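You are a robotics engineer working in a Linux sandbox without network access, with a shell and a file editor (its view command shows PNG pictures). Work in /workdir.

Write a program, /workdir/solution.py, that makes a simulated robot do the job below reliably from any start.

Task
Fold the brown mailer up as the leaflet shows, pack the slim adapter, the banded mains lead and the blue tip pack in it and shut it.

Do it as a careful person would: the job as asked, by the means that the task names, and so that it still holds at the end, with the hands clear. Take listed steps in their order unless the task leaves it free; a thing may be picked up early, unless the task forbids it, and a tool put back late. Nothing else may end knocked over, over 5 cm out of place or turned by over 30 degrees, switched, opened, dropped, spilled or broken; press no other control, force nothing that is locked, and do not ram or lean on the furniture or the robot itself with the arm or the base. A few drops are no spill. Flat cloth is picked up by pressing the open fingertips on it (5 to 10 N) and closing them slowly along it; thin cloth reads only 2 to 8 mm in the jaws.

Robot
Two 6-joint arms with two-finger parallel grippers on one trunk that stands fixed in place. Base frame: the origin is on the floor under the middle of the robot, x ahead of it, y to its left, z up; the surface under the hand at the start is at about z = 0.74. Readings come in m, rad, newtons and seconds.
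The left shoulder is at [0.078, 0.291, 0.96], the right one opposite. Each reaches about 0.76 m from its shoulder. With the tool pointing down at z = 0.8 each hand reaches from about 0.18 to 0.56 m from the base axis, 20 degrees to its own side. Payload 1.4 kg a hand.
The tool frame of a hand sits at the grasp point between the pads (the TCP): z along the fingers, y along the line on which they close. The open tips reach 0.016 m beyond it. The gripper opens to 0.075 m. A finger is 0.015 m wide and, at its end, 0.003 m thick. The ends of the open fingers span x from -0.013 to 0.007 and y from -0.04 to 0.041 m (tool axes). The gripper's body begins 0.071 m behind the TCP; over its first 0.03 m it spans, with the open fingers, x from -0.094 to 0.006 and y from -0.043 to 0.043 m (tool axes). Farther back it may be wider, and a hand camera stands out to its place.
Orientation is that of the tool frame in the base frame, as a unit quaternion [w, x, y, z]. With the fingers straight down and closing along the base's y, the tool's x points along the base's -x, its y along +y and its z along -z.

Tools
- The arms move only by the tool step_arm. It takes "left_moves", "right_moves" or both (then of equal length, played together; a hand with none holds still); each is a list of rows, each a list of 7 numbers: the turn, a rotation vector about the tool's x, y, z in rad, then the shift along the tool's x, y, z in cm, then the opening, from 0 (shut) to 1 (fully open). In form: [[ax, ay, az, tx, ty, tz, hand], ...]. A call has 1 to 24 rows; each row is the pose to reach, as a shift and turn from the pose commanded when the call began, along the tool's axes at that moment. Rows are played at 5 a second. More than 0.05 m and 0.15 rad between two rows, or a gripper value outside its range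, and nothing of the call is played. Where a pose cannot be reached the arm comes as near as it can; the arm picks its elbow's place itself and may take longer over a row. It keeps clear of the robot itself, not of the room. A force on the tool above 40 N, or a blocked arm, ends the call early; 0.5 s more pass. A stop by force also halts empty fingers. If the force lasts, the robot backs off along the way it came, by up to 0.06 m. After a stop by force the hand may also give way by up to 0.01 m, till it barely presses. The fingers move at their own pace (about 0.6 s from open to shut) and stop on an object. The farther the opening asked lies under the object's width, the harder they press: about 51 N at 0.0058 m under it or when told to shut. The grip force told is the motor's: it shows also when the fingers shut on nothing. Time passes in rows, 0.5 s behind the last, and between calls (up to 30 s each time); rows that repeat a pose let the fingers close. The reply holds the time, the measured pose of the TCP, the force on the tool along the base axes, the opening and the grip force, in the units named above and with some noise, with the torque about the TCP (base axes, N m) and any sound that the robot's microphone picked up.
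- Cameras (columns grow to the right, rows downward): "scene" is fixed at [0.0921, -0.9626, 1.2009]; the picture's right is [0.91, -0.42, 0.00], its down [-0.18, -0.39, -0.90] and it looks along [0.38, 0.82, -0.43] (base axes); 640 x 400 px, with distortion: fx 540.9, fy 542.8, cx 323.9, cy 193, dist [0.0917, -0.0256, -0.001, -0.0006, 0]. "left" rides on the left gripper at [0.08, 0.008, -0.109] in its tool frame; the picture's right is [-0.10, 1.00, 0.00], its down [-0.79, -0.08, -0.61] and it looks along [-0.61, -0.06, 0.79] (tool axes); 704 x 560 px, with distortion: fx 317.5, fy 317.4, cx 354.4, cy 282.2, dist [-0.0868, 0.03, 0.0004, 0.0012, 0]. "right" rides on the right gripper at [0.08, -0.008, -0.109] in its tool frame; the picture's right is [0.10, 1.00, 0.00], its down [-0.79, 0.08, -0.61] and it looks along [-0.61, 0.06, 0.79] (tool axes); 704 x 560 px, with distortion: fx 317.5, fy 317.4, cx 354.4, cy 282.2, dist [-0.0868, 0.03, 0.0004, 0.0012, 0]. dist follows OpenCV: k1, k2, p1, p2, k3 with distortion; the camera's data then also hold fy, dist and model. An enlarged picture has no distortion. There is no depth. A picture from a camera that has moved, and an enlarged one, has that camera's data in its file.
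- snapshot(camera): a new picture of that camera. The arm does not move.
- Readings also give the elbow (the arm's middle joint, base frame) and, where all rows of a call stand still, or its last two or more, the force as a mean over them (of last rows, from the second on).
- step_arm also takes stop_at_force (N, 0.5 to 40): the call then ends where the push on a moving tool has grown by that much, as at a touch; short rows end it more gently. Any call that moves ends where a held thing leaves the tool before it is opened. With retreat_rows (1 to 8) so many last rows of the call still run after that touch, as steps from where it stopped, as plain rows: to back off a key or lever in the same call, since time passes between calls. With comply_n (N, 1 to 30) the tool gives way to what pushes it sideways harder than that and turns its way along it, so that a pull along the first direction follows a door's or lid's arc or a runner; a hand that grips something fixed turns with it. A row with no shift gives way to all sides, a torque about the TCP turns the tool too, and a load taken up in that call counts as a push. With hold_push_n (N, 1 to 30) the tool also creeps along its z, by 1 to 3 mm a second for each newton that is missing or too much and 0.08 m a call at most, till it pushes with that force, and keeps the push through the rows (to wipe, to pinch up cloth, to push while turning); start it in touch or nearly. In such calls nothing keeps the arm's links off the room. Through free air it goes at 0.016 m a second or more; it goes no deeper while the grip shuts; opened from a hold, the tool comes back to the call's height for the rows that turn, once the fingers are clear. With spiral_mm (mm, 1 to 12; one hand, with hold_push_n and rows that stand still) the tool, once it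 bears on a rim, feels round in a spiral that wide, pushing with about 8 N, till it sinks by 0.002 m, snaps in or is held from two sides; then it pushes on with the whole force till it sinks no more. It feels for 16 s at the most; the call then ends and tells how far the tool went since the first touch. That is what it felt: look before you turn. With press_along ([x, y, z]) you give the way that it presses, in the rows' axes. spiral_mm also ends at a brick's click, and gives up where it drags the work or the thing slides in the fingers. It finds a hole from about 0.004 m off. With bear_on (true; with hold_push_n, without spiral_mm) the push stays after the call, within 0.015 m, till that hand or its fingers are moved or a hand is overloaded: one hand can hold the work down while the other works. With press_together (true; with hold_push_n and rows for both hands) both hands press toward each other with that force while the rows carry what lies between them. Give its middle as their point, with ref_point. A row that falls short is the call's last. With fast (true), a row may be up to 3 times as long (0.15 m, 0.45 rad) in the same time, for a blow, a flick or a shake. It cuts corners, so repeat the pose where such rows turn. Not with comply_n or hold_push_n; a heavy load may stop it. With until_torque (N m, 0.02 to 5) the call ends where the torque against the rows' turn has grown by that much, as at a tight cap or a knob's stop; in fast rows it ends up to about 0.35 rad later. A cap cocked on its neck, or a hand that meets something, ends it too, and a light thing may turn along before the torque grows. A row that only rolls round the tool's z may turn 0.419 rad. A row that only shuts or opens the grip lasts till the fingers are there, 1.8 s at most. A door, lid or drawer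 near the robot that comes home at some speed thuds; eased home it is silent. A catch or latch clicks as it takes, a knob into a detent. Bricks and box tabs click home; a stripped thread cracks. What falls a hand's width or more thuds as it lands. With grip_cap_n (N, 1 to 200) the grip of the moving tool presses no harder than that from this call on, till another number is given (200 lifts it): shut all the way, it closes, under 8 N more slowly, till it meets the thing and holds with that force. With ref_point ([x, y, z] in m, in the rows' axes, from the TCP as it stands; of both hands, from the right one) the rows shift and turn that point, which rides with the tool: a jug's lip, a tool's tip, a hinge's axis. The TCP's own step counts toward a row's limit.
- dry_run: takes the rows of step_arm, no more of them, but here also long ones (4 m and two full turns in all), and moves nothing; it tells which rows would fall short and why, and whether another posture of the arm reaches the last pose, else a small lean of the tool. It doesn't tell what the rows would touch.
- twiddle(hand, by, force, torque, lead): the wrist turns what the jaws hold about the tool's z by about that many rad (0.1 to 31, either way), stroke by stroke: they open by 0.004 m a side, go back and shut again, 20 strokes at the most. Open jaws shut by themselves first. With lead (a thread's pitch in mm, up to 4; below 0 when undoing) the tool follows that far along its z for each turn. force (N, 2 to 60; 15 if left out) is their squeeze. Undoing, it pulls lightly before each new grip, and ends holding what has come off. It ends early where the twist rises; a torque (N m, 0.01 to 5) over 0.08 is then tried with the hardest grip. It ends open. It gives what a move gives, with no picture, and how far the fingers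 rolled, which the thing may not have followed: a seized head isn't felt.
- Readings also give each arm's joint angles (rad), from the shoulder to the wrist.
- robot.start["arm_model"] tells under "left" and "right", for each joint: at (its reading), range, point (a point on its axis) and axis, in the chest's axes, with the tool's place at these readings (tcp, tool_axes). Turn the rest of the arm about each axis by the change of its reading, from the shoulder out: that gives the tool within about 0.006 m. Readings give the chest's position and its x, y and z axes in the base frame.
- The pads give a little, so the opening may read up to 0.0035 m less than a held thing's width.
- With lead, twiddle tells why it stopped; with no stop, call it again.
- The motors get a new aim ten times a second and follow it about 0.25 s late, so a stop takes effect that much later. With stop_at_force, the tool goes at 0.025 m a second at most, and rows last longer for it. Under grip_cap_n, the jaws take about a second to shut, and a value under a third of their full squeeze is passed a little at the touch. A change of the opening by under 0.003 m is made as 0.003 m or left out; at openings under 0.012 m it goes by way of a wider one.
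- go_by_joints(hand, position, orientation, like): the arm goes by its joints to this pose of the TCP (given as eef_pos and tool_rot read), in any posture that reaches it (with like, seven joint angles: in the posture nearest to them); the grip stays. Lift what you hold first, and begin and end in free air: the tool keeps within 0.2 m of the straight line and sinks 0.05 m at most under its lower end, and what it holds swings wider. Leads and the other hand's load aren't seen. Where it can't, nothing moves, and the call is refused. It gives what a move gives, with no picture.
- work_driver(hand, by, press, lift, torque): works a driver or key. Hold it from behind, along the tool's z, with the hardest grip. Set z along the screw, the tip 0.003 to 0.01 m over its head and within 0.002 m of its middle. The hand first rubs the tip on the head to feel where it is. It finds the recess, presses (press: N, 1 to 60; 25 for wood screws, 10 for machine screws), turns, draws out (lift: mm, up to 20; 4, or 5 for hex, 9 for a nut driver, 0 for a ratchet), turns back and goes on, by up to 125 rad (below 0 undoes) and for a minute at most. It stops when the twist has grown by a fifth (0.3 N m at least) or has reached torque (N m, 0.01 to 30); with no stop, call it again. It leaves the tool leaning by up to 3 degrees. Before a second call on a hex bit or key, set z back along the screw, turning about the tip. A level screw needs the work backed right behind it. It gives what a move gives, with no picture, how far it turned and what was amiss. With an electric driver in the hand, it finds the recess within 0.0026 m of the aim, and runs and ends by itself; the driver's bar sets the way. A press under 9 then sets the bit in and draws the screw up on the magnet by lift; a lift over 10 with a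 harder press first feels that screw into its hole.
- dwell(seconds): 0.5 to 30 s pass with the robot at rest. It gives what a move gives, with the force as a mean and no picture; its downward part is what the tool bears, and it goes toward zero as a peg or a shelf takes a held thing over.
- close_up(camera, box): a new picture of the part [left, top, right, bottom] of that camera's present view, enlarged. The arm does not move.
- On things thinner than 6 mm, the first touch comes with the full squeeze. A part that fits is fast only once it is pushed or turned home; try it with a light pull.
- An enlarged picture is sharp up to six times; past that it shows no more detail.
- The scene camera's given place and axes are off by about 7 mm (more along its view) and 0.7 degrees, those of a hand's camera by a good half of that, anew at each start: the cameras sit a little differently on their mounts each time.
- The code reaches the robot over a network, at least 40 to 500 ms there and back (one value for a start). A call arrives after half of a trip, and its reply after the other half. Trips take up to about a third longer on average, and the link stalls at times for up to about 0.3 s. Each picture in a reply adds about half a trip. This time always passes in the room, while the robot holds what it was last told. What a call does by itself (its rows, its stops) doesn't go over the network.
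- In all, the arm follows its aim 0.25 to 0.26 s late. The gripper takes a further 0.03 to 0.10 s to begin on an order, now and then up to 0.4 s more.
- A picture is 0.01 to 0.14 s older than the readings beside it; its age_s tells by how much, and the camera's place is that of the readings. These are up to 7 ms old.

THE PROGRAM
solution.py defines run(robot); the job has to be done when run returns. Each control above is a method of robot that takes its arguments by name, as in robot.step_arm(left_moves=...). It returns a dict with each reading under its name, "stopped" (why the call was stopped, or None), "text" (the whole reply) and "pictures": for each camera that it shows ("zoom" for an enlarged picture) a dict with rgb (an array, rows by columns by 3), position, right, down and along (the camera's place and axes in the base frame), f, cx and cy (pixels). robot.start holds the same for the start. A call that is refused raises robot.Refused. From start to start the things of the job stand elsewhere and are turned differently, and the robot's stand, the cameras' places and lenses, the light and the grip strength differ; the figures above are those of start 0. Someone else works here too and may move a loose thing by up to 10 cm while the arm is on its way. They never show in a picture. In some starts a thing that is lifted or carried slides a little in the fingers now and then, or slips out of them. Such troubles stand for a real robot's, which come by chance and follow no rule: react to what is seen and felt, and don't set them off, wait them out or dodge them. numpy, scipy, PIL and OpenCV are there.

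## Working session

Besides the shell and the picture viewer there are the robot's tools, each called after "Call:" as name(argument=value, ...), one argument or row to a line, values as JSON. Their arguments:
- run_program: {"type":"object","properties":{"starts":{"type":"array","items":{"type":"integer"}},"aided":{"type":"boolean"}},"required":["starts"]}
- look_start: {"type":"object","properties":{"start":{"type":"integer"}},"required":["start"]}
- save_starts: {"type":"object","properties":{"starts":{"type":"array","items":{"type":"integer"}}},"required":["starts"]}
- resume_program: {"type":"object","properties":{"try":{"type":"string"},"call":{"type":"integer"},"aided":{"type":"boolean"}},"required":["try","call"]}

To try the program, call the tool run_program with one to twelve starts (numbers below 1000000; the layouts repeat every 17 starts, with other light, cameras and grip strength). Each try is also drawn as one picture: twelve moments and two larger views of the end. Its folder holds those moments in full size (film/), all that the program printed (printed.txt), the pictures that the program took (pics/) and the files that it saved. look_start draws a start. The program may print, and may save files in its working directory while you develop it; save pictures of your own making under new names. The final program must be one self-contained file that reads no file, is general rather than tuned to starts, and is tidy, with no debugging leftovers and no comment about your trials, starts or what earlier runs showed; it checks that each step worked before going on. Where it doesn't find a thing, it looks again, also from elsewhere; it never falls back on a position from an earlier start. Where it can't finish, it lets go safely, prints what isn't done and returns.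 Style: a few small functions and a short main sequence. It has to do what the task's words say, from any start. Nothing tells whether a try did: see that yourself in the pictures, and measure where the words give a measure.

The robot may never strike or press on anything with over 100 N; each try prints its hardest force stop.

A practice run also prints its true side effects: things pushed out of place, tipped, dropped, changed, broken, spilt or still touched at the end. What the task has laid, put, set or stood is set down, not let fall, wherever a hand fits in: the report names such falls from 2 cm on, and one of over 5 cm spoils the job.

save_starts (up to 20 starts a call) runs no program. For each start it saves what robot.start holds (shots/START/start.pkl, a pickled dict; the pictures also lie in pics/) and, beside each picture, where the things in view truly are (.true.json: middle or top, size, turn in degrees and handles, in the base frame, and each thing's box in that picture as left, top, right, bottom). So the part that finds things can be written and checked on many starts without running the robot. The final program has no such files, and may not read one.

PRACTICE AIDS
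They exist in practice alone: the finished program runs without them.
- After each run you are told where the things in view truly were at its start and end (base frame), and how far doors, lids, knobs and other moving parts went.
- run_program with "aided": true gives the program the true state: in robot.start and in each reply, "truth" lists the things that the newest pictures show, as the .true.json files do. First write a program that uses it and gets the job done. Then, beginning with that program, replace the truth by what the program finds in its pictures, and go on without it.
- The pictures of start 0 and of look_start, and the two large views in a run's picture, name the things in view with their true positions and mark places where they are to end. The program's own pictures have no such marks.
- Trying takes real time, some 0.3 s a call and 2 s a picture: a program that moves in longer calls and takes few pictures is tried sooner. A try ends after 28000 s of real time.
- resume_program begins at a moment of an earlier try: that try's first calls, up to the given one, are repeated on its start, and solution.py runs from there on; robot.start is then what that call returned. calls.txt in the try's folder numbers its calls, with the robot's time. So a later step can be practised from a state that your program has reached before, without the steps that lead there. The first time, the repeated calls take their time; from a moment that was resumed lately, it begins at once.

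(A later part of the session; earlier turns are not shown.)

Call:
run_program(
  starts=[34,35,36,37,38,39,40,41,42,43,44,45],
  aided=true,
)

```text
start 34: the program ran to its end; ended at 969 s after 592 calls; force stops 0; side effects: none; picture: runs/148_start34/film.png
truly, at the start (base frame, m): brown mailer middle [0.366, -0.027, 0.741], turned -78.0 degrees; slim adapter middle [0.411, 0.278, 0.753], turned -7.0 degrees; brown mailer inside top [0.37, -0.026, 0.743], turned -78.0 degrees; banded mains lead middle [0.544, 0.354, 0.749], turned -165.0 degrees; blue tip pack middle [0.369, -0.336, 0.749], turned -59.0 degrees; brown mailer left inner wall middle [0.321, 0.18, 0.741], turned to 0.0 degrees (shut 90.0, open 0.0); brown mailer right front ear middle [0.299, -0.173, 0.741], turned to -0.0 degrees (shut 90.0, open 0.0); brown mailer left wall top middle [0.328, 0.144, 0.741], turned to 0.0 degrees (shut 90.0, open 0.0); brown mailer front wall middle [0.27, -0.047, 0.741], turned to 0.0 degrees (shut 90.0, open 0.0); brown mailer right outer wall middle [0.395, -0.161, 0.741], turned to 0.0 degrees (shut 90.0, open 0.0); brown mailer left outer wall middle [0.336, 0.108, 0.741], turned to 0.0 degrees (shut 90.0, open 0.0); brown mailer right wall top middle [0.403, -0.197, 0.741], turned to 0.0 degrees (shut 90.0, open 0.0); brown mailer left back ear middle [0.433, 0.12, 0.741], turned to 0.0 degrees (shut 90.0, open 0.0); brown mailer right inner wall middle [0.411, -0.233, 0.741], turned to 0.0 degrees (shut 90.0, open 0.0); brown mailer left front ear middle [0.244, 0.079, 0.741], turned to -0.0 degrees (shut 90.0, open 0.0); brown mailer right back ear middle [0.488, -0.132, 0.741], turned to 0.0 degrees (shut 90.0, open 0.0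)
truly, at the end (base frame, m): brown mailer right wall top middle [0.388, -0.055, 0.81], turned to 86.4 degrees (shut 90.0, open 0.0); brown mailer left wall top middle [0.38, 0.146, 0.81], turned to 89.0 degrees (shut 90.0, open 0.0); brown mailer right front ear middle [0.352, -0.056, 0.775], turned to 89.6 degrees (shut 90.0, open 0.0); brown mailer left front ear middle [0.344, 0.144, 0.775], turned to 89.6 degrees (shut 90.0, open 0.0); brown mailer right outer wall middle [0.388, -0.058, 0.776], turned to 89.6 degrees (shut 90.0, open 0.0); brown mailer right lid wing middle [0.388, -0.045, 0.782], turned to 92.4 degrees (shut 90.0, open 0.0); brown mailer right inner wall middle [0.388, -0.051, 0.776], turned to 92.9 degrees (shut 90.0, open 0.0); brown mailer left outer wall middle [0.38, 0.149, 0.776], turned to 89.6 degrees (shut 90.0, open 0.0); brown mailer left lid wing middle [0.381, 0.136, 0.782], turned to 93.0 degrees (shut 90.0, open 0.0); brown mailer left inner wall middle [0.38, 0.142, 0.776], turned to 90.4 degrees (shut 90.0, open 0.0); brown mailer lid middle [0.385, 0.046, 0.807], turned to 91.5 degrees (shut 90.0, open 0.0); brown mailer front wall middle [0.319, 0.043, 0.775], turned to 89.3 degrees (shut 90.0, open 0.0); brown mailer tuck flap middle [0.323, 0.043, 0.774], turned to 88.1 degrees (shut 90.0, open 0.0); brown mailer back wall middle [0.447, 0.048, 0.776], turned to 90.6 degrees (shut 90.0, open 0.0); tape measure middle [0.495, 0.525, 0.773], turned -20.0 degrees; leaflet middle [0.605, -0.433, 0.873], turned -86.0 degrees
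truly, parts that move: brown mailer left inner wall turns from 90 (shut) to 0 (open) degrees: 0 at the start, 0 to 108 on the way, 90.4 at the end; brown mailer right front ear turns from 90 (shut) to 0 (open) degrees: -0 at the start, -59.1 to 160.6 on the way, 89.6 at the end; brown mailer left wall top turns from 90 (shut) to 0 (open) degrees: 0 at the start, -0.9 to 99.5 on the way, 89 at the end; brown mailer front wall turns from 90 (shut) to 0 (open) degrees: 0 at the start, 0 to 156.5 on the way, 89.3 at the end; brown mailer right outer wall turns from 90 (shut) to 0 (open) degrees: 0 at the start, -0.1 to 90.4 on the way, 89.6 at the end; brown mailer left outer wall turns from 90 (shut) to 0 (open) degrees: 0 at the start, -0.1 to 90.4 on the way, 89.6 at the end; brown mailer right wall top turns from 90 (shut) to 0 (open) degrees: 0 at the start, -1.3 to 95.7 on the way, 86.4 at the end; brown mailer left back ear turns from 90 (shut) to 0 (open) degrees: 0 at the start, 0 to 172 on the way, 89.6 at the end
cal 0.7
variant 1 18 18 -6 
close_in failed adapter 21 392,298,-4>345,315,174 | set adapter 37 180,-25,15,0 ok off 4,-3,-179 tilt0 | set lead 53 0,-25,15,0 ok off -6,-2,-179 tilt0 | set pack 69 180,0,15,0 ok off 3,-1,179 tilt0 | drag -58,45,-21 | cal 0.7 | drag -33,-8,3 | cal 0.6
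station 390,58 at 394,52,-97 gauge -6,-8,-2 [8, 10, 10]
2 riw14 | 3 rbe4 | 3#1 rbe15 | 4 f0 liw19 | 5 lbe17 | 6 f9 | 7 f40 | 7#1 f84 rfe-35 lfe-34 | 8 f80 rfe80 | 9 f75 lfe85 | 10 f84 | 11 rbe91 | 12 lbe92 | 13 b90 | STOP 351 4 (right hand): the held thing left the tool; the comma | STOP 353 3 (right hand): the held thing left the tool; the comma | 359 click, click | 13 f89 row90 rwt60 riw98 moved 0,7,1 !rfe90 !rwt80 | 14 b90 !rfe90 !rwt80 | 403 click, click | 14 low90 lwt80 liw90 !rfe90 !rwt80 !liw97 | 15  !rfe90 !rwt80 | 16  !rfe90 !rwt87 | close_in failed adapter 453 326,454,-88>354,429,87 | set adapter 470 0,-25,15,0 ok off 1,-1,-1 tilt0 | 17#1  !rfe90 !rwt87 | close_in failed lead 480 434,471,0>464,438,-4 | set lead 496 0,-25,15,0 ok off -2,3,-180 tilt0 | 18#1  !rfe90 !rwt87 | close_in failed pack 506 388,-472,90>352,-495,85 | set pack 523 180,0,15,0 ok off 0,-1,179 tilt0 | 19#1  ERR 0,4,-1 !rfe90 !rwt87 | 20 rwg58 lwg58 !rfe90 !rwt87 | 21  !rfe90 !rwt87 | 22 t57 !t66 !rfe90 !rwt87 | 23 l91 t100 !t89 !rfe90 !rwt86 | 24 l91 !t88 !rfe90 !rwt86
The mailer is folded, packed and shut.
t 968 calls 592 real 2154

start 35: the program ran to its end; ended at 874 s after 517 calls; force stops 0; side effects: none; picture: runs/148_start35/film.png
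truly, at the start (base frame, m): brown mailer middle [0.286, -0.053, 0.741], turned -58.0 degrees; slim adapter middle [0.378, 0.418, 0.753], turned -177.0 degrees; brown mailer inside top [0.29, -0.05, 0.743], turned -58.0 degrees; banded mains lead middle [0.322, 0.277, 0.749], turned -10.0 degrees; blue tip pack middle [0.323, -0.346, 0.749], turned -148.0 degrees; brown mailer back wall middle [0.37, 0.0, 0.741], turned to -0.0 degrees (shut 90.0, open 0.0); brown mailer right outer wall middle [0.359, -0.169, 0.741], turned to 0.0 degrees (shut 90.0, open 0.0); brown mailer right back ear middle [0.437, -0.11, 0.741], turned to 0.0 degrees (shut 90.0, open 0.0); brown mailer front wall middle [0.204, -0.105, 0.741], turned to 0.0 degrees (shut 90.0, open 0.0); brown mailer right wall top middle [0.379, -0.201, 0.741], turned to 0.0 degrees (shut 90.0, open 0.0); brown mailer right front ear middle [0.273, -0.213, 0.741], turned to -0.0 degrees (shut 90.0, open 0.0); brown mailer left back ear middle [0.3, 0.108, 0.741], turned to 0.0 degrees (shut 90.0, open 0.0); brown mailer right inner wall middle [0.399, -0.232, 0.741], turned to 0.0 degrees (shut 90.0, open 0.0); brown mailer left outer wall middle [0.213, 0.064, 0.741], turned to 0.0 degrees (shut 90.0, open 0.0); brown mailer lid middle [0.451, 0.051, 0.741], turned to -0.0 degrees (shut 90.0, open 0.0); brown mailer left lid wing middle [0.389, 0.151, 0.741], turned to 0.0 degrees (shut 90.0, open 0.0)
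truly, at the end (base frame, m): brown mailer left wall top middle [0.391, 0.174, 0.81], turned to 88.8 degrees (shut 90.0, open 0.0); brown mailer right wall top middle [0.411, -0.026, 0.81], turned to 87.9 degrees (shut 90.0, open 0.0); brown mailer right front ear middle [0.375, -0.029, 0.775], turned to 89.6 degrees (shut 90.0, open 0.0); brown mailer left front ear middle [0.356, 0.17, 0.775], turned to 89.6 degrees (shut 90.0, open 0.0); brown mailer right lid wing middle [0.411, -0.016, 0.782], turned to 92.6 degrees (shut 90.0, open 0.0); brown mailer left outer wall middle [0.391, 0.177, 0.776], turned to 89.6 degrees (shut 90.0, open 0.0); brown mailer right outer wall middle [0.411, -0.029, 0.776], turned to 89.6 degrees (shut 90.0, open 0.0); brown mailer left lid wing middle [0.393, 0.165, 0.782], turned to 92.1 degrees (shut 90.0, open 0.0); brown mailer right inner wall middle [0.411, -0.022, 0.776], turned to 91.5 degrees (shut 90.0, open 0.0); brown mailer left inner wall middle [0.392, 0.17, 0.776], turned to 90.6 degrees (shut 90.0, open 0.0); brown mailer lid middle [0.402, 0.074, 0.807], turned to 91.4 degrees (shut 90.0, open 0.0); brown mailer front wall middle [0.337, 0.068, 0.775], turned to 89.3 degrees (shut 90.0, open 0.0); brown mailer tuck flap middle [0.34, 0.068, 0.774], turned to 88.2 degrees (shut 90.0, open 0.0); brown mailer back wall middle [0.464, 0.08, 0.776], turned to 90.7 degrees (shut 90.0, open 0.0); tape measure middle [0.395, 0.525, 0.773], turned -20.0 degrees; sticky notes middle [0.59, 0.39, 0.765], turned -104.0 degrees
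truly, parts that move: brown mailer back wall turns from 90 (shut) to 0 (open) degrees: -0 at the start, -0.1 to 91.1 on the way, 90.7 at the end; brown mailer right outer wall turns from 90 (shut) to 0 (open) degrees: 0 at the start, -0.1 to 90.4 on the way, 89.6 at the end; brown mailer right back ear turns from 90 (shut) to 0 (open) degrees: 0 at the start, 0 to 172 on the way, 89.6 at the end; brown mailer front wall turns from 90 (shut) to 0 (open) degrees: 0 at the start, 0 to 160.1 on the way, 89.3 at the end; brown mailer right wall top turns from 90 (shut) to 0 (open) degrees: 0 at the start, -0.8 to 99.5 on the way, 87.9 at the end; brown mailer right front ear turns from 90 (shut) to 0 (open) degrees: -0 at the start, -72.4 to 162 on the way, 89.6 at the end; brown mailer left back ear turns from 90 (shut) to 0 (open) degrees: 0 at the start, -0.1 to 172 on the way, 89.6 at the end; brown mailer right inner wall turns from 90 (shut) to 0 (open) degrees: 0 at the start, 0 to 106.9 on the way, 91.5 at the end
cal 0.5
variant 3 32 -8 5 nobox
set adapter 29 0,-25,15,0 ok off -5,1,-178 tilt0 | set lead 45 180,25,15,0 ok off 5,3,-180 tilt0 | drag -46,167,-27 | cal 0.7 | drag -10,19,-6 | cal 0.8
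station 397,72 at 399,72,-84 gauge -6,-1,0 [8, 10, 10]
2 f6 riw18 !f0 | 3 rbe14 | 4 liw15 | 5 lbe14 | 6 f12 | 7 f40 | 7#1 f86 rfe-36 lfe-34 | 8 f80 rfe87 | 9 f74 lfe86 | 10 f86 | 11 rbe92 | 12 lbe92 | 13 b86 | 322 click, click | 13 row90 rwt80 riw98 moved -1,1,-2 | 14 b88 ERR -1,-2,0 | 366 click, click | 14 floor-2 f90 low90 lwt63 liw98 | 15  !lwt89 !liw90 | set adapter 407 0,-25,15,0 ok off 1,0,179 tilt0 | 16  !lwt89 !liw90 | set lead 427 180,-25,15,0 ok off 2,-4,-180 tilt0 | 17  !lwt89 !liw90 | set pack 447 0,0,15,0 ok off 2,0,-180 tilt0 | 18  !lwt89 !liw90 | 19 rwg60 lwg56 !lwt89 !liw90 | 20  !lwt89 !liw90 | 21 t67 !lwt89 !liw91 | 22 l96 t97 !l90 !t89 !lwt89 !liw91 | 23 l92 t110 !t88 !lwt89 !liw91
The mailer is folded, packed and shut.
t 873 calls 517 real 1999

start 36: the program ran to its end; ended at 1041 s after 504 calls; force stops 0; side effects: none; picture: runs/148_start36/film.png
truly, at the start (base frame, m): brown mailer middle [0.336, -0.009, 0.741], turned -95.0 degrees; slim adapter middle [0.247, 0.276, 0.753], turned 60.0 degrees; brown mailer inside top [0.339, -0.01, 0.743], turned -95.0 degrees; banded mains lead middle [0.398, 0.32, 0.749], turned 82.0 degrees; blue tip pack middle [0.345, -0.441, 0.749], turned 60.0 degrees; brown mailer left inner wall middle [0.354, 0.201, 0.741], turned to 0.0 degrees (shut 90.0, open 0.0); brown mailer left wall top middle [0.351, 0.165, 0.741], turned to 0.0 degrees (shut 90.0, open 0.0); brown mailer left outer wall middle [0.347, 0.128, 0.741], turned to 0.0 degrees (shut 90.0, open 0.0); brown mailer right outer wall middle [0.324, -0.146, 0.741], turned to 0.0 degrees (shut 90.0, open 0.0); brown mailer left front ear middle [0.25, 0.127, 0.741], turned to -0.0 degrees (shut 90.0, open 0.0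); brown mailer right wall top middle [0.32, -0.184, 0.741], turned to 0.0 degrees (shut 90.0, open 0.0); brown mailer right front ear middle [0.228, -0.129, 0.741], turned to -0.0 degrees (shut 90.0, open 0.0); brown mailer right inner wall middle [0.317, -0.22, 0.741], turned to 0.0 degrees (shut 90.0, open 0.0); brown mailer left back ear middle [0.443, 0.11, 0.741], turned to 0.0 degrees (shut 90.0, open 0.0); brown mailer right back ear middle [0.421, -0.146, 0.741], turned to 0.0 degrees (shut 90.0, open 0.0); brown mailer front wall middle [0.238, -0.001, 0.741], turned to 0.0 degrees (shut 90.0, open 0.0)
truly, at the end (base frame, m): brown mailer right wall top middle [0.391, -0.029, 0.81], turned to 88.7 degrees (shut 90.0, open 0.0); brown mailer left wall top middle [0.387, 0.171, 0.81], turned to 87.9 degrees (shut 90.0, open 0.0); brown mailer right front ear middle [0.356, -0.03, 0.775], turned to 89.6 degrees (shut 90.0, open 0.0); brown mailer right lid wing middle [0.392, -0.019, 0.782], turned to 94.9 degrees (shut 90.0, open 0.0); brown mailer right outer wall middle [0.391, -0.032, 0.776], turned to 89.6 degrees (shut 90.0, open 0.0); brown mailer right inner wall middle [0.391, -0.025, 0.776], turned to 90.7 degrees (shut 90.0, open 0.0); brown mailer left front ear middle [0.351, 0.171, 0.775], turned to 89.6 degrees (shut 90.0, open 0.0); brown mailer left outer wall middle [0.386, 0.175, 0.776], turned to 89.6 degrees (shut 90.0, open 0.0); brown mailer left lid wing middle [0.388, 0.161, 0.782], turned to 94.7 degrees (shut 90.0, open 0.0); brown mailer left inner wall middle [0.387, 0.168, 0.776], turned to 91.4 degrees (shut 90.0, open 0.0); brown mailer lid middle [0.39, 0.071, 0.807], turned to 91.5 degrees (shut 90.0, open 0.0); brown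 mailer front wall middle [0.324, 0.07, 0.775], turned to 89.3 degrees (shut 90.0, open 0.0); brown mailer tuck flap middle [0.328, 0.07, 0.774], turned to 88.1 degrees (shut 90.0, open 0.0); brown mailer back wall middle [0.452, 0.073, 0.776], turned to 90.7 degrees (shut 90.0, open 0.0); tape measure middle [0.395, 0.525, 0.773], turned -20.0 degrees; sticky notes middle [0.59, 0.39, 0.765], turned -104.0 degrees
truly, parts that move: brown mailer left inner wall turns from 90 (shut) to 0 (open) degrees: 0 at the start, 0 to 105.1 on the way, 91.4 at the end; brown mailer left wall top turns from 90 (shut) to 0 (open) degrees: 0 at the start, -1 to 99.3 on the way, 87.9 at the end; brown mailer left outer wall turns from 90 (shut) to 0 (open) degrees: 0 at the start, -0.1 to 90.4 on the way, 89.6 at the end; brown mailer right outer wall turns from 90 (shut) to 0 (open) degrees: 0 at the start, -0.1 to 90.4 on the way, 89.6 at the end; brown mailer left front ear turns from 90 (shut) to 0 (open) degrees: -0 at the start, -74.9 to 162.2 on the way, 89.6 at the end; brown mailer right wall top turns from 90 (shut) to 0 (open) degrees: 0 at the start, -0.7 to 99.2 on the way, 88.7 at the end; brown mailer right front ear turns from 90 (shut) to 0 (open) degrees: -0 at the start, -74.9 to 163.9 on the way, 89.6 at the end; brown mailer right inner wall turns from 90 (shut) to 0 (open) degrees: 0 at the start, 0 to 110.4 on the way, 90.7 at the end
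cal 0.5
variant 3 32 -8 5 nobox
set adapter 29 0,25,5,0 ok off -1,7,-1 tilt0 | set lead 45 0,-25,15,0 ok off 0,3,-5 tilt0 | drag -93,49,12 | cal 0.9
station 397,72 at 394,65,-87 gauge 4,-8,-1 [8, 10]
2 riw14 | 3 rbe11 | 3#1 rbe20 | 4 f-4 liw16 | 5 lbe13 | 6 f10 | 7 f42 | 7#1 f88 rfe-36 lfe-36 | 8 f80 rfe89 | 9 f76 lfe88 | 10 f89 | 11 rbe92 | 12 lbe94 | 13 b90 moved 4,-10,0 | STOP 303 2 (right hand): the held thing left the tool; the comma | 308 click, click | 13 row90 rwt66 riw99 moved -3,8,-3 | 14 b90 | 352 click, click | 14 low90 lwt78 liw98 | 15  !rwt89 !riw90 | set adapter 394 0,-25,15,0 ok off 1,0,-1 tilt0 | 16  !rwt89 !riw90 | set lead 415 0,-25,15,0 ok off -2,1,-3 tilt0 | 17  !rwt89 !riw90 | set pack 435 0,0,15,0 ok off 1,2,1 tilt0 | 18  !rwt89 !riw90 | 19 rwg59 lwg60 !rwt89 !riw90 | 20  !rwt89 !riw91 | 21 t64 !rwt89 !riw91 | 22 l98 t104 !l91 !t89 !rwt89 !riw91 | 23 l96 !t88 !rwt89 !riw91
The mailer is folded, packed and shut.
t 1039 calls 504 real 2214

start 37: the program ran to its end; ended at 1139 s after 668 calls; force stops 0; side effects: none; picture: runs/148_start37/film.png
truly, at the start (base frame, m): brown mailer middle [0.364, 0.133, 0.741], turned -55.0 degrees; slim adapter middle [0.296, 0.535, 0.753], turned -3.0 degrees; brown mailer inside top [0.368, 0.135, 0.743], turned -55.0 degrees; banded mains lead middle [0.319, 0.426, 0.749], turned 30.0 degrees; blue tip pack middle [0.304, -0.165, 0.749], turned 117.0 degrees; brown mailer front wall middle [0.284, 0.077, 0.741], turned to 0.0 degrees (shut 90.0, open 0.0); brown mailer left back ear middle [0.371, 0.294, 0.741], turned to 0.0 degrees (shut 90.0, open 0.0); brown mailer right front ear middle [0.358, -0.028, 0.741], turned to -0.0 degrees (shut 90.0, open 0.0); brown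 mailer left lid wing middle [0.458, 0.34, 0.741], turned to 0.0 degrees (shut 90.0, open 0.0); brown mailer left inner wall middle [0.244, 0.307, 0.741], turned to 0.0 degrees (shut 90.0, open 0.0); brown mailer left wall top middle [0.265, 0.276, 0.741], turned to 0.0 degrees (shut 90.0, open 0.0); brown mailer left front ear middle [0.212, 0.183, 0.741], turned to -0.0 degrees (shut 90.0, open 0.0); brown mailer left outer wall middle [0.286, 0.246, 0.741], turned to 0.0 degrees (shut 90.0, open 0.0); brown mailer right outer wall middle [0.443, 0.02, 0.741], turned to 0.0 degrees (shut 90.0, open 0.0); brown mailer right wall top middle [0.464, -0.011, 0.741], turned to 0.0 degrees (shut 90.0, open 0.0); tape measure middle [0.395, 0.625, 0.773], turned -20.0 degrees
truly, at the end (base frame, m): brown mailer left wall top middle [0.361, 0.181, 0.809], turned to 90.8 degrees (shut 90.0, open 0.0); brown mailer right wall top middle [0.36, -0.02, 0.81], turned to 88.7 degrees (shut 90.0, open 0.0); brown mailer left front ear middle [0.325, 0.181, 0.775], turned to 89.6 degrees (shut 90.0, open 0.0); brown mailer left outer wall middle [0.361, 0.184, 0.776], turned to 89.6 degrees (shut 90.0, open 0.0); brown mailer left lid wing middle [0.361, 0.171, 0.782], turned to 93.7 degrees (shut 90.0, open 0.0); brown mailer right front ear middle [0.324, -0.02, 0.775], turned to 89.6 degrees (shut 90.0, open 0.0); brown mailer left inner wall middle [0.361, 0.177, 0.776], turned to 88.6 degrees (shut 90.0, open 0.0); brown mailer right outer wall middle [0.36, -0.023, 0.776], turned to 89.6 degrees (shut 90.0, open 0.0); brown mailer right lid wing middle [0.361, -0.01, 0.782], turned to 93.8 degrees (shut 90.0, open 0.0); brown mailer right inner wall middle [0.36, -0.016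, 0.776], turned to 90.7 degrees (shut 90.0, open 0.0); brown mailer lid middle [0.361, 0.08, 0.807], turned to 91.2 degrees (shut 90.0, open 0.0); brown mailer front wall middle [0.296, 0.081, 0.775], turned to 89.3 degrees (shut 90.0, open 0.0); brown mailer tuck flap middle [0.299, 0.081, 0.774], turned to 88.5 degrees (shut 90.0, open 0.0); brown mailer back wall middle [0.424, 0.08, 0.776], turned to 91.0 degrees (shut 90.0, open 0.0); leaflet middle [0.582, -0.33, 0.873], turned -99.0 degrees; sticky notes middle [0.59, 0.49, 0.765], turned -104.0 degrees
truly, parts that move: brown mailer front wall turns from 90 (shut) to 0 (open) degrees: 0 at the start, 0 to 160.9 on the way, 89.3 at the end; brown mailer left back ear turns from 90 (shut) to 0 (open) degrees: 0 at the start, -0.1 to 172 on the way, 89.6 at the end; brown mailer right front ear turns from 90 (shut) to 0 (open) degrees: -0 at the start, -76.6 to 163.5 on the way, 89.6 at the end; brown mailer left lid wing turns from 90 (shut) to 0 (open) degrees: 0 at the start, 0 to 172 on the way, 93.7 at the end; brown mailer left inner wall turns from 90 (shut) to 0 (open) degrees: 0 at the start, 0 to 103.6 on the way, 88.6 at the end; brown mailer left wall top turns from 90 (shut) to 0 (open) degrees: 0 at the start, -0.8 to 99.2 on the way, 90.8 at the end; brown mailer left front ear turns from 90 (shut) to 0 (open) degrees: -0 at the start, -76.6 to 164 on the way, 89.6 at the end; brown mailer left outer wall turns from 90 (shut) to 0 (open) degrees: 0 at the start, -0.1 to 90.4 on the way, 89.6 at the end
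cal 0.9
variant 0 28 -12 6 
set lead 29 0,0,15,0 ok off -6,3,0 tilt0 | set pack 45 180,0,15,0 ok off 1,5,-1 tilt0 | drag 68,-12,-29 | cal 0.8 | drag 9,-9,-4 | cal 0.7
station 393,68 at 397,72,-83 gauge 5,3,1 [8, 10, 10]
2 riw16 | 3 f-2 rbe12 | 3#1 rbe22 | 4 liw17 | 5 lbe11 | 5#1 lbe20 !f0 | 6 f8 | 7 f43 | 7#1 f87 rfe-36 lfe-38 | 8 f82 rfe87 | 9 f75 lfe86 | 10 f88 | 11 rbe92 | 12 f66 lbe74 moved -1,13,0 ERR -1,16,1 !f88 !lbe92 | 12#1 f73 lbe88 moved 2,-9,0 ERR 0,7,1 !f88 !lbe97 | 13 f88 b0 !lbe97 | 13 b79 moved 2,-7,-2
fold_side: the back wall is not upright
13 floor25 f45 b-2 row-2 rwt69 riw123 !f85 !b31 !rwt-0 !riw15 | 13#1 floor15 f60 b-1 !f86 !b21 !rwt-0 !riw15 !lfe79 !lbe97 | 13#1 floor5 b82 moved 11,-4,1 !f88 !rwt-0 !riw15 !lfe79
fold_side: the back wall is not upright
13#1 floor25 f50 b-2 row-2 !f84 !b32 !rwt-0 !riw15 | 13#2 floor16 f62 b-0 !f88 !b20 !rwt-0 !riw15 !lbe97 | 13#2 floor2 f69 b74 moved 4,-28,0 !f86 !b50 !rwt-0 !riw15
fold_side: the back wall is not upright
13#2 floor21 f90 b-0 row1 rwt5 riw12 !f85 !b24 | 13#3 floor0 f84 b86 moved 3,2,-3 | 455 click, click | 13#3 f88 b91 row90 rwt75 riw100 !b86 !lbe96 | 14 b91 !lbe96 | 498 click, click | 14 low89 lwt87 liw64 !liw98 | 15  !liw97 | 16  !riw90 !liw88 | set adapter 558 0,-25,15,0 ok off 2,-1,-1 tilt0 | 17  !riw90 !liw88 | set lead 578 180,-25,15,0 ok off -2,-3,2 tilt0 | 18  !riw90 !liw88 | set pack 599 180,0,15,0 ok off 1,-1,1 tilt0 | 19  !riw90 !liw88 | 20 rwg60 lwg56 !riw90 !liw88 | 21  !riw91 !liw88 | 22 t66 !riw91 !liw88 | 23 l96 t98 !l89 !t91 !riw91 !liw89 | 24 l91 !t88 !riw91 !liw89
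The mailer is folded, packed and shut.
t 1138 calls 668 real 2752

start 38: the program ran to its end; ended at 831 s after 529 calls; force stops 0; side effects: none; picture: runs/148_start38/film.png
truly, at the start (base frame, m): brown mailer middle [0.407, -0.023, 0.741], turned -67.0 degrees; slim adapter middle [0.328, 0.297, 0.753], turned 65.0 degrees; brown mailer inside top [0.411, -0.021, 0.743], turned -67.0 degrees; banded mains lead middle [0.545, 0.308, 0.749], turned -49.0 degrees; blue tip pack middle [0.474, -0.341, 0.749], turned -38.0 degrees; brown mailer left inner wall middle [0.325, 0.173, 0.741], turned to 0.0 degrees (shut 90.0, open 0.0); brown mailer left wall top middle [0.339, 0.139, 0.741], turned to 0.0 degrees (shut 90.0, open 0.0); brown mailer left outer wall middle [0.354, 0.104, 0.741], turned to 0.0 degrees (shut 90.0, open 0.0); brown mailer left back ear middle [0.446, 0.133, 0.741], turned to 0.0 degrees (shut 90.0, open 0.0); brown mailer front wall middle [0.317, -0.06, 0.741], turned to 0.0 degrees (shut 90.0, open 0.0); brown mailer right front ear middle [0.367, -0.179, 0.741], turned to -0.0 degrees (shut 90.0, open 0.0); brown mailer left lid wing middle [0.542, 0.161, 0.741], turned to 0.0 degrees (shut 90.0, open 0.0); brown mailer left front ear middle [0.268, 0.059, 0.741], turned to -0.0 degrees (shut 90.0, open 0.0); brown mailer right outer wall middle [0.46, -0.15, 0.741], turned to 0.0 degrees (shut 90.0, open 0.0); brown mailer back wall middle [0.497, 0.015, 0.741], turned to -0.0 degrees (shut 90.0, open 0.0); brown mailer right wall top middle [0.474, -0.184, 0.741], turned to 0.0 degrees (shut 90.0, open 0.0)
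truly, at the end (base frame, m): brown mailer right wall top middle [0.405, -0.082, 0.81], turned to 87.6 degrees (shut 90.0, open 0.0); brown mailer left wall top middle [0.411, 0.118, 0.81], turned to 90.1 degrees (shut 90.0, open 0.0); brown mailer left front ear middle [0.375, 0.12, 0.775], turned to 89.6 degrees (shut 90.0, open 0.0); brown mailer right front ear middle [0.369, -0.081, 0.775], turned to 89.6 degrees (shut 90.0, open 0.0); brown mailer right outer wall middle [0.405, -0.085, 0.776], turned to 89.6 degrees (shut 90.0, open 0.0); brown mailer right lid wing middle [0.406, -0.072, 0.782], turned to 92.7 degrees (shut 90.0, open 0.0); brown mailer left outer wall middle [0.411, 0.122, 0.776], turned to 89.6 degrees (shut 90.0, open 0.0); brown mailer left lid wing middle [0.412, 0.109, 0.782], turned to 91.9 degrees (shut 90.0, open 0.0); brown mailer right inner wall middle [0.405, -0.078, 0.776], turned to 91.8 degrees (shut 90.0, open 0.0); brown mailer left inner wall middle [0.411, 0.115, 0.776], turned to 89.3 degrees (shut 90.0, open 0.0); brown mailer lid middle [0.409, 0.018, 0.807], turned to 91.5 degrees (shut 90.0, open 0.0); brown mailer front wall middle [0.344, 0.02, 0.775], turned to 89.3 degrees (shut 90.0, open 0.0); brown mailer tuck flap middle [0.347, 0.02, 0.774], turned to 88.1 degrees (shut 90.0, open 0.0); brown mailer back wall middle [0.471, 0.016, 0.776], turned to 90.6 degrees (shut 90.0, open 0.0); leaflet middle [0.711, -0.356, 0.873], turned -82.0 degrees; tape measure middle [0.495, 0.575, 0.773], turned -20.0 degrees
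truly, parts that move: brown mailer left inner wall turns from 90 (shut) to 0 (open) degrees: 0 at the start, -0.2 to 111.3 on the way, 89.3 at the end; brown mailer left wall top turns from 90 (shut) to 0 (open) degrees: 0 at the start, -1 to 99.4 on the way, 90.1 at the end; brown mailer left outer wall turns from 90 (shut) to 0 (open) degrees: 0 at the start, -0.1 to 90.4 on the way, 89.6 at the end; brown mailer left back ear turns from 90 (shut) to 0 (open) degrees: 0 at the start, 0 to 172 on the way, 89.6 at the end; brown mailer front wall turns from 90 (shut) to 0 (open) degrees: 0 at the start, 0 to 161 on the way, 89.3 at the end; brown mailer right front ear turns from 90 (shut) to 0 (open) degrees: -0 at the start, -76.8 to 163.1 on the way, 89.6 at the end; brown mailer left lid wing turns from 90 (shut) to 0 (open) degrees: 0 at the start, 0 to 172 on the way, 91.9 at the end; brown mailer left front ear turns from 90 (shut) to 0 (open) degrees: -0 at the start, -76.8 to 162.7 on the way, 89.6 at the end
cal 0.5
variant 4 25 10 -5 nobox
set adapter 29 0,-25,15,0 ok off -1,-3,0 tilt0 | set lead 45 180,-25,15,0 ok off 0,-2,-175 tilt0 | set pack 61 180,0,15,0 ok off 1,-5,180 tilt0 | drag -48,14,-27 | cal 0.7 | drag -6,-8,-5 | cal 0.6
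station 405,30 at 409,28,-93 gauge 2,3,0 [8, 10, 10]
2 riw16 | 3 rbe14 | 4 liw16 | 5 lbe14 | 6 f12 | 7 f43 | 7#1 f86 rfe-36 lfe-36 | 8 f81 rfe85 | 9 f69 lfe81 | 10 f86 | 11 rbe90 | 12 lbe92 | 13 b90 moved 4,-9,0 ERR 2,-2,0 | 337 click, click | 13 row90 rwt80 riw80 !riw98 | 14 b90 !riw99 | 380 click, click | 14 low89 lwt70 liw98 !riw97 !lfe90 | 15  !riw92 !lfe90 !lwt91 !liw89 | set adapter 420 0,-25,15,0 ok off 3,-3,-2 tilt0 | 16  !riw92 !lfe90 !lwt91 !liw89 | set lead 440 180,-25,15,0 ok off 1,-4,-179 tilt0 | 17  !riw92 !lfe90 !lwt91 !liw89 | set pack 460 180,0,15,0 ok off 2,0,-179 tilt0 | 18  !riw92 !lfe90 !lwt91 !liw89 | 19 rwg58 lwg58 !riw92 !lfe90 !lwt90 !liw89 | 20  !riw92 !lfe90 !lwt90 !liw89 | 21 t61 !riw92 !lfe90 !lwt90 !liw89 | 22 l96 t106 !l90 !t89 !riw92 !lfe90 !lwt90 !liw89 | 23 l96 !t88 !riw92 !lfe90 !lwt90 !liw89
The mailer is folded, packed and shut.
t 831 calls 529 real 2020

start 39: the program ran to its end; ended at 998 s after 572 calls; force stops 0; side effects: none; picture: runs/148_start39/film.png
truly, at the start (base frame, m): brown mailer middle [0.426, -0.01, 0.741], turned -45.0 degrees; slim adapter middle [0.343, 0.263, 0.753], turned -17.0 degrees; brown mailer inside top [0.429, -0.007, 0.743], turned -45.0 degrees; banded mains lead middle [0.522, 0.371, 0.749], turned 173.0 degrees; blue tip pack middle [0.39, -0.286, 0.749], turned 1.0 degrees; brown mailer front wall middle [0.356, -0.079, 0.741], turned to 0.0 degrees (shut 90.0, open 0.0); brown mailer left inner wall middle [0.277, 0.141, 0.741], turned to 0.0 degrees (shut 90.0, open 0.0); brown mailer left back ear middle [0.404, 0.15, 0.741], turned to 0.0 degrees (shut 90.0, open 0.0); brown mailer left wall top middle [0.303, 0.115, 0.741], turned to 0.0 degrees (shut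 90.0, open 0.0); brown mailer left front ear middle [0.266, 0.014, 0.741], turned to -0.0 degrees (shut 90.0, open 0.0); brown mailer left outer wall middle [0.329, 0.088, 0.741], turned to 0.0 degrees (shut 90.0, open 0.0); brown mailer right front ear middle [0.447, -0.17, 0.741], turned to -0.0 degrees (shut 90.0, open 0.0); brown mailer left lid wing middle [0.482, 0.211, 0.741], turned to 0.0 degrees (shut 90.0, open 0.0); brown mailer right outer wall middle [0.522, -0.108, 0.741], turned to 0.0 degrees (shut 90.0, open 0.0); brown mailer back wall middle [0.496, 0.059, 0.741], turned to -0.0 degrees (shut 90.0, open 0.0); brown mailer right wall top middle [0.549, -0.134, 0.741], turned to 0.0 degrees (shut 90.0, open 0.0)
truly, at the end (base frame, m): brown mailer right wall top middle [0.399, -0.109, 0.81], turned to 86.5 degrees (shut 90.0, open 0.0); brown mailer left wall top middle [0.399, 0.091, 0.809], turned to 91.4 degrees (shut 90.0, open 0.0); brown mailer right front ear middle [0.364, -0.109, 0.775], turned to 89.6 degrees (shut 90.0, open 0.0); brown mailer right outer wall middle [0.399, -0.112, 0.776], turned to 89.6 degrees (shut 90.0, open 0.0); brown mailer right lid wing middle [0.4, -0.099, 0.782], turned to 94.0 degrees (shut 90.0, open 0.0); brown mailer left front ear middle [0.364, 0.091, 0.775], turned to 89.6 degrees (shut 90.0, open 0.0); brown mailer right inner wall middle [0.399, -0.105, 0.776], turned to 92.9 degrees (shut 90.0, open 0.0); brown mailer left outer wall middle [0.399, 0.095, 0.776], turned to 89.6 degrees (shut 90.0, open 0.0); brown mailer left lid wing middle [0.4, 0.082, 0.782], turned to 93.1 degrees (shut 90.0, open 0.0); brown mailer left inner wall middle [0.399, 0.088, 0.776], turned to 88.0 degrees (shut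 90.0, open 0.0); brown mailer lid middle [0.4, -0.009, 0.807], turned to 91.2 degrees (shut 90.0, open 0.0); brown mailer front wall middle [0.335, -0.009, 0.775], turned to 89.3 degrees (shut 90.0, open 0.0); brown mailer tuck flap middle [0.338, -0.009, 0.774], turned to 88.4 degrees (shut 90.0, open 0.0); brown mailer back wall middle [0.463, -0.009, 0.776], turned to 90.9 degrees (shut 90.0, open 0.0); tape measure middle [0.495, 0.525, 0.773], turned -20.0 degrees; sticky notes middle [0.69, 0.39, 0.765], turned -104.0 degrees
truly, parts that move: brown mailer front wall turns from 90 (shut) to 0 (open) degrees: 0 at the start, 0 to 160.8 on the way, 89.3 at the end; brown mailer left inner wall turns from 90 (shut) to 0 (open) degrees: 0 at the start, 0 to 110.9 on the way, 88 at the end; brown mailer left back ear turns from 90 (shut) to 0 (open) degrees: 0 at the start, -0.1 to 172 on the way, 89.6 at the end; brown mailer left wall top turns from 90 (shut) to 0 (open) degrees: 0 at the start, -1.4 to 99.3 on the way, 91.4 at the end; brown mailer left front ear turns from 90 (shut) to 0 (open) degrees: -0 at the start, -76 to 161.1 on the way, 89.6 at the end; brown mailer left outer wall turns from 90 (shut) to 0 (open) degrees: 0 at the start, -0.1 to 90.4 on the way, 89.6 at the end; brown mailer right front ear turns from 90 (shut) to 0 (open) degrees: -0 at the start, -76 to 164 on the way, 89.6 at the end; brown mailer left lid wing turns from 90 (shut) to 0 (open) degrees: 0 at the start, 0 to 172 on the way, 93.1 at the end
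cal 0.5
variant 0 28 -12 6 
close_in failed adapter 21 333,266,163>368,344,156 | set adapter 37 180,-25,15,0 ok off 3,1,-178 tilt0 | set lead 53 0,-25,15,0 ok off 0,-4,-179 tilt0 | set pack 69 0,0,15,0 ok off -3,-1,0 tilt0 | drag 0,-7,-39 | cal 0.8 | drag 1,-5,-8 | cal 0.7
station 413,-12 at 417,-11,-82 gauge -9,7,1 [8, 10, 10]
2 riw16 | 3 rbe14 | 4 f-2 liw14 | 5 lbe10 | 5#1 lbe20 | 6 f9 | 7 f40 | 7#1 f86 rfe-36 lfe-37 | 8 f82 rfe87 | 9 f74 lfe86 | 10 f86 | 11 rbe92 | 12 lbe91 | 13 f70 b84 moved -1,-12,-1 !f88 | 354 click, click
  SHORT 13.fold_side:r 359 left hand out of reach, : row 1 (row 1: the arm can't take that pose from this posture; short by 0.0 m and 0.052 rad)
fold_side: left hand out of reach, approached as far as the arm can: row 1 (row 1: the arm can't take that pose from this posture; short by 0.0 m and 0.052 rad)
13 f87 row89 rwt70 riw98 moved -2,-2,-4 | 14 b86 | 402 click, click | 14 low90 lwt60 liw98 moved 0,8,0 ERR 0,5,0 !lwt81 | 15  ERR 0,5,0 !lwt81 | 16  !lwt92 !liw87 | set adapter 462 180,-25,15,0 ok off -2,-2,179 tilt0 | 17  !lwt92 !liw87 | set lead 482 0,-25,15,0 ok off 6,7,-179 tilt0 | 18  !lwt92 !liw87 | set pack 503 0,0,15,0 ok off 1,1,0 tilt0 | 19  !lwt92 !liw87 | 20 rwg62 lwg60 !lwt92 !liw88 | 21  !lwt92 !liw88 | 22 t57 !t63 !lwt92 !liw88 | 23 l98 t98 !l89 !t91 !lwt91 !liw88 | 24 l92 !t88 !lwt91 !liw88
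The mailer is folded, packed and shut.
t 997 calls 572 real 2203

start 40: the program ran to its end; ended at 834 s after 531 calls; force stops 0; side effects: none; picture: runs/148_start40/film.png
truly, at the start (base frame, m): brown mailer middle [0.293, 0.021, 0.741], turned -98.0 degrees; slim adapter middle [0.328, 0.338, 0.753], turned -179.0 degrees; brown mailer inside top [0.297, 0.02, 0.743], turned -98.0 degrees; banded mains lead middle [0.469, 0.285, 0.749], turned -68.0 degrees; blue tip pack middle [0.294, -0.35, 0.749], turned -120.0 degrees; brown mailer left wall top middle [0.318, 0.194, 0.741], turned to 0.0 degrees (shut 90.0, open 0.0); brown mailer left outer wall middle [0.313, 0.157, 0.741], turned to 0.0 degrees (shut 90.0, open 0.0); brown mailer left inner wall middle [0.323, 0.23, 0.741], turned to 0.0 degrees (shut 90.0, open 0.0); brown mailer left back ear middle [0.407, 0.135, 0.741], turned to 0.0 degrees (shut 90.0, open 0.0); brown mailer right outer wall middle [0.274, -0.115, 0.741], turned to 0.0 degrees (shut 90.0, open 0.0); brown mailer left front ear middle [0.216, 0.162, 0.741], turned to -0.0 degrees (shut 90.0, open 0.0); brown mailer right front ear middle [0.18, -0.093, 0.741], turned to -0.0 degrees (shut 90.0, open 0.0); brown mailer right wall top middle [0.269, -0.152, 0.741], turned to 0.0 degrees (shut 90.0, open 0.0); brown mailer front wall middle [0.197, 0.035, 0.741], turned to 0.0 degrees (shut 90.0, open 0.0); brown mailer right back ear middle [0.371, -0.12, 0.741], turned to 0.0 degrees (shut 90.0, open 0.0); brown mailer left lid wing middle [0.503, 0.11, 0.741], turned to 0.0 degrees (shut 90.0, open 0.0)
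truly, at the end (base frame, m): brown mailer right wall top middle [0.383, -0.065, 0.809], turned to 92.4 degrees (shut 90.0, open 0.0); brown mailer left wall top middle [0.377, 0.136, 0.81], turned to 85.0 degrees (shut 90.0, open 0.0); brown mailer right front ear middle [0.347, -0.066, 0.775], turned to 89.6 degrees (shut 90.0, open 0.0); brown mailer left front ear middle [0.342, 0.135, 0.775], turned to 89.6 degrees (shut 90.0, open 0.0); brown mailer right outer wall middle [0.383, -0.068, 0.776], turned to 89.6 degrees (shut 90.0, open 0.0); brown mailer right lid wing middle [0.383, -0.055, 0.782], turned to 93.3 degrees (shut 90.0, open 0.0); brown mailer left outer wall middle [0.377, 0.139, 0.776], turned to 89.6 degrees (shut 90.0, open 0.0); brown mailer right inner wall middle [0.383, -0.061, 0.776], turned to 87.0 degrees (shut 90.0, open 0.0); brown mailer left lid wing middle [0.378, 0.126, 0.782], turned to 93.4 degrees (shut 90.0, open 0.0); brown mailer left inner wall middle [0.377, 0.132, 0.777], turned to 94.4 degrees (shut 90.0, open 0.0); brown mailer lid middle [0.381, 0.036, 0.807], turned to 91.3 degrees (shut 90.0, open 0.0); brown mailer front wall middle [0.316, 0.034, 0.775], turned to 89.3 degrees (shut 90.0, open 0.0); brown mailer tuck flap middle [0.319, 0.034, 0.774], turned to 88.4 degrees (shut 90.0, open 0.0); brown mailer back wall middle [0.443, 0.037, 0.776], turned to 90.9 degrees (shut 90.0, open 0.0); tape measure middle [0.395, 0.525, 0.773], turned -20.0 degrees; sticky notes middle [0.59, 0.39, 0.765], turned -104.0 degrees
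truly, parts that move: brown mailer left wall top turns from 90 (shut) to 0 (open) degrees: 0 at the start, -0.9 to 99 on the way, 85 at the end; brown mailer left outer wall turns from 90 (shut) to 0 (open) degrees: 0 at the start, -0.1 to 90.4 on the way, 89.6 at the end; brown mailer left inner wall turns from 90 (shut) to 0 (open) degrees: 0 at the start, 0 to 110.4 on the way, 94.4 at the end; brown mailer left back ear turns from 90 (shut) to 0 (open) degrees: 0 at the start, 0 to 172 on the way, 89.6 at the end; brown mailer right outer wall turns from 90 (shut) to 0 (open) degrees: 0 at the start, -0.1 to 90.4 on the way, 89.6 at the end; brown mailer left front ear turns from 90 (shut) to 0 (open) degrees: -0 at the start, -77.1 to 165.2 on the way, 89.6 at the end; brown mailer right front ear turns from 90 (shut) to 0 (open) degrees: -0 at the start, -77.1 to 163.4 on the way, 89.6 at the end; brown mailer right wall top turns from 90 (shut) to 0 (open) degrees: 0 at the start, -1 to 99.1 on the way, 92.4 at the end
cal 0.4
variant 0 28 -12 6 
set adapter 29 0,0,15,0 ok off -3,1,-180 tilt0 | set lead 45 180,-25,15,0 ok off 2,2,-175 tilt0 | drag -22,106,14 | cal 0.6 | drag 3,4,3 | cal 0.7
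station 400,28 at 401,28,-85 gauge 0,1,0 [8, 10, 10]
2 riw16 | 3 rbe15 | 4 liw17 | 5 f-3 lbe14 | 6 f10 | 7 f44 | 7#1 f86 rfe-37 lfe-36 | 8 f81 rfe90 | 9 f74 lfe88 | 10 f86 | 11 rbe90 | 12 lbe91 | 13 b90 moved 1,-8,0 | 319 click, click | 13 row89 rwt72 riw95 moved -1,4,-3 | 14 b90 | 362 click, click | 14 low90 lwt66 liw93 | 15  | 16  !rwt93 !riw86 | set adapter 422 0,-25,15,0 ok off -2,-2,179 tilt0 | 17  !rwt93 !riw86 | set lead 442 180,-25,15,0 ok off 3,-3,-179 tilt0 | 18  !rwt93 !riw86 | set pack 462 0,0,15,0 ok off -1,0,-179 tilt0 | 19  !rwt93 !riw86 | 20 rwg59 lwg58 !rwt93 !riw87 | 21  !rwt92 !riw87 | 22 t58 !rwt92 !riw87 | 23 l97 t102 !l90 !t90 !rwt92 !riw87 | 24 l91 t106 !t88 !rwt92 !riw87
The mailer is folded, packed and shut.
t 834 calls 531 real 2035

start 41: the program ran to its end; ended at 1047 s after 508 calls; force stops 0; side effects: none; picture: runs/148_start41/film.png
truly, at the start (base frame, m): brown mailer middle [0.348, -0.08, 0.741], turned -88.0 degrees; slim adapter middle [0.368, 0.275, 0.753], turned -109.0 degrees; brown mailer inside top [0.352, -0.08, 0.743], turned -88.0 degrees; banded mains lead middle [0.486, 0.251, 0.749], turned 69.0 degrees; blue tip pack middle [0.344, -0.424, 0.749], turned -116.0 degrees; brown mailer left inner wall middle [0.341, 0.132, 0.741], turned to 0.0 degrees (shut 90.0, open 0.0); brown mailer right outer wall middle [0.352, -0.217, 0.741], turned to 0.0 degrees (shut 90.0, open 0.0); brown mailer left wall top middle [0.342, 0.095, 0.741], turned to 0.0 degrees (shut 90.0, open 0.0); brown mailer right wall top middle [0.353, -0.254, 0.741], turned to 0.0 degrees (shut 90.0, open 0.0); brown mailer left outer wall middle [0.343, 0.058, 0.741], turned to 0.0 degrees (shut 90.0, open 0.0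); brown mailer right front ear middle [0.255, -0.212, 0.741], turned to -0.0 degrees (shut 90.0, open 0.0); brown mailer left front ear middle [0.247, 0.046, 0.741], turned to -0.0 degrees (shut 90.0, open 0.0); brown mailer right back ear middle [0.449, -0.205, 0.741], turned to 0.0 degrees (shut 90.0, open 0.0); brown mailer right inner wall middle [0.355, -0.291, 0.741], turned to 0.0 degrees (shut 90.0, open 0.0); brown mailer front wall middle [0.25, -0.083, 0.741], turned to 0.0 degrees (shut 90.0, open 0.0); brown mailer left back ear middle [0.44, 0.052, 0.741], turned to 0.0 degrees (shut 90.0, open 0.0)
truly, at the end (base frame, m): brown mailer right wall top middle [0.392, -0.103, 0.809], turned to 92.4 degrees (shut 90.0, open 0.0); brown mailer left wall top middle [0.392, 0.097, 0.81], turned to 89.0 degrees (shut 90.0, open 0.0); brown mailer right front ear middle [0.357, -0.103, 0.775], turned to 89.6 degrees (shut 90.0, open 0.0); brown mailer left front ear middle [0.356, 0.097, 0.775], turned to 89.6 degrees (shut 90.0, open 0.0); brown mailer right outer wall middle [0.392, -0.107, 0.776], turned to 89.6 degrees (shut 90.0, open 0.0); brown mailer right lid wing middle [0.393, -0.093, 0.782], turned to 94.1 degrees (shut 90.0, open 0.0); brown mailer left outer wall middle [0.392, 0.101, 0.776], turned to 89.6 degrees (shut 90.0, open 0.0); brown mailer right inner wall middle [0.392, -0.099, 0.776], turned to 87.0 degrees (shut 90.0, open 0.0); brown mailer left lid wing middle [0.393, 0.087, 0.782], turned to 94.7 degrees (shut 90.0, open 0.0); brown mailer left inner wall middle [0.392, 0.093, 0.776], turned to 90.3 degrees (shut 90.0, open 0.0); brown mailer lid middle [0.393, -0.003, 0.807], turned to 91.5 degrees (shut 90.0, open 0.0); brown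 mailer front wall middle [0.328, -0.003, 0.775], turned to 89.3 degrees (shut 90.0, open 0.0); brown mailer tuck flap middle [0.331, -0.003, 0.774], turned to 88.1 degrees (shut 90.0, open 0.0); brown mailer back wall middle [0.456, -0.003, 0.776], turned to 90.6 degrees (shut 90.0, open 0.0); sticky notes middle [0.59, 0.34, 0.765], turned -104.0 degrees; tape measure middle [0.395, 0.475, 0.773], turned -20.0 degrees
truly, parts that move: brown mailer left inner wall turns from 90 (shut) to 0 (open) degrees: 0 at the start, 0 to 110.6 on the way, 90.3 at the end; brown mailer right outer wall turns from 90 (shut) to 0 (open) degrees: 0 at the start, -0.1 to 90.4 on the way, 89.6 at the end; brown mailer left wall top turns from 90 (shut) to 0 (open) degrees: 0 at the start, -0.8 to 98.5 on the way, 89 at the end; brown mailer right wall top turns from 90 (shut) to 0 (open) degrees: 0 at the start, -0.9 to 98.1 on the way, 92.4 at the end; brown mailer left outer wall turns from 90 (shut) to 0 (open) degrees: 0 at the start, -0.1 to 90.4 on the way, 89.6 at the end; brown mailer right front ear turns from 90 (shut) to 0 (open) degrees: -0 at the start, -77 to 161.1 on the way, 89.6 at the end; brown mailer left front ear turns from 90 (shut) to 0 (open) degrees: -0 at the start, -77 to 160.4 on the way, 89.6 at the end; brown mailer right back ear turns from 90 (shut) to 0 (open) degrees: 0 at the start, 0 to 172 on the way, 89.6 at the end
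cal 0.3
variant 0 28 -12 6 
set adapter 29 0,-25,15,0 ok off -2,-1,-178 tilt0 | set lead 45 0,-25,15,0 ok off -1,-3,-1 tilt0 | drag -66,68,4 | cal 0.6
station 413,-12 at 415,-19,-83 gauge -1,0,0 [8, 10]
2 riw18 | 3 rbe16 | 4 liw16 | 5 lbe14 | 6 f11 | 7 f40 | 7#1 f89 rfe-38 lfe-38 | 8 f81 rfe90 | 9 f75 lfe90 | 10 f90 | 11 rbe90 | 12 lbe94 | 13 b88 moved 2,-7,0 | 296 click, click | 13 row89 rwt64 riw107 moved 0,3,-3 ERR -1,5,0 !riw98 | 14 b90 !riw100 | 339 click, click | 14 low90 lwt79 liw78 moved 2,7,0 ERR 0,6,0 !riw98 !liw99 | 15  ERR -2,7,0 !riw98 !liw99 | 16  ERR 1,6,0 !rwt93 !riw86 !liw90 | set adapter 399 0,-25,15,0 ok off 6,-2,180 tilt0 | 17  !rwt93 !riw86 !liw90 | set lead 419 0,-25,15,0 ok off 1,2,2 tilt0 | 18  !rwt93 !riw86 !liw90 | set pack 439 0,0,15,0 ok off 5,-2,-179 tilt0 | 19  ERR 0,6,0 !rwt93 !riw86 !liw90 | 20 rwg60 lwg60 !rwt93 !riw87 !liw90 | 21  !rwt92 !riw87 !liw90 | 22 t60 !rwt92 !riw87 !liw90 | 23 l96 t100 !l89 !t91 !rwt92 !riw87 !liw90 | 24 l98 !l92 !t88 !rwt92 !riw87 !liw90
The mailer is folded, packed and shut.
t 1045 calls 508 real 2392

start 42: the program ran to its end; ended at 144 s after 84 calls; force stops 0; side effects: none; picture: runs/148_start42/film.png
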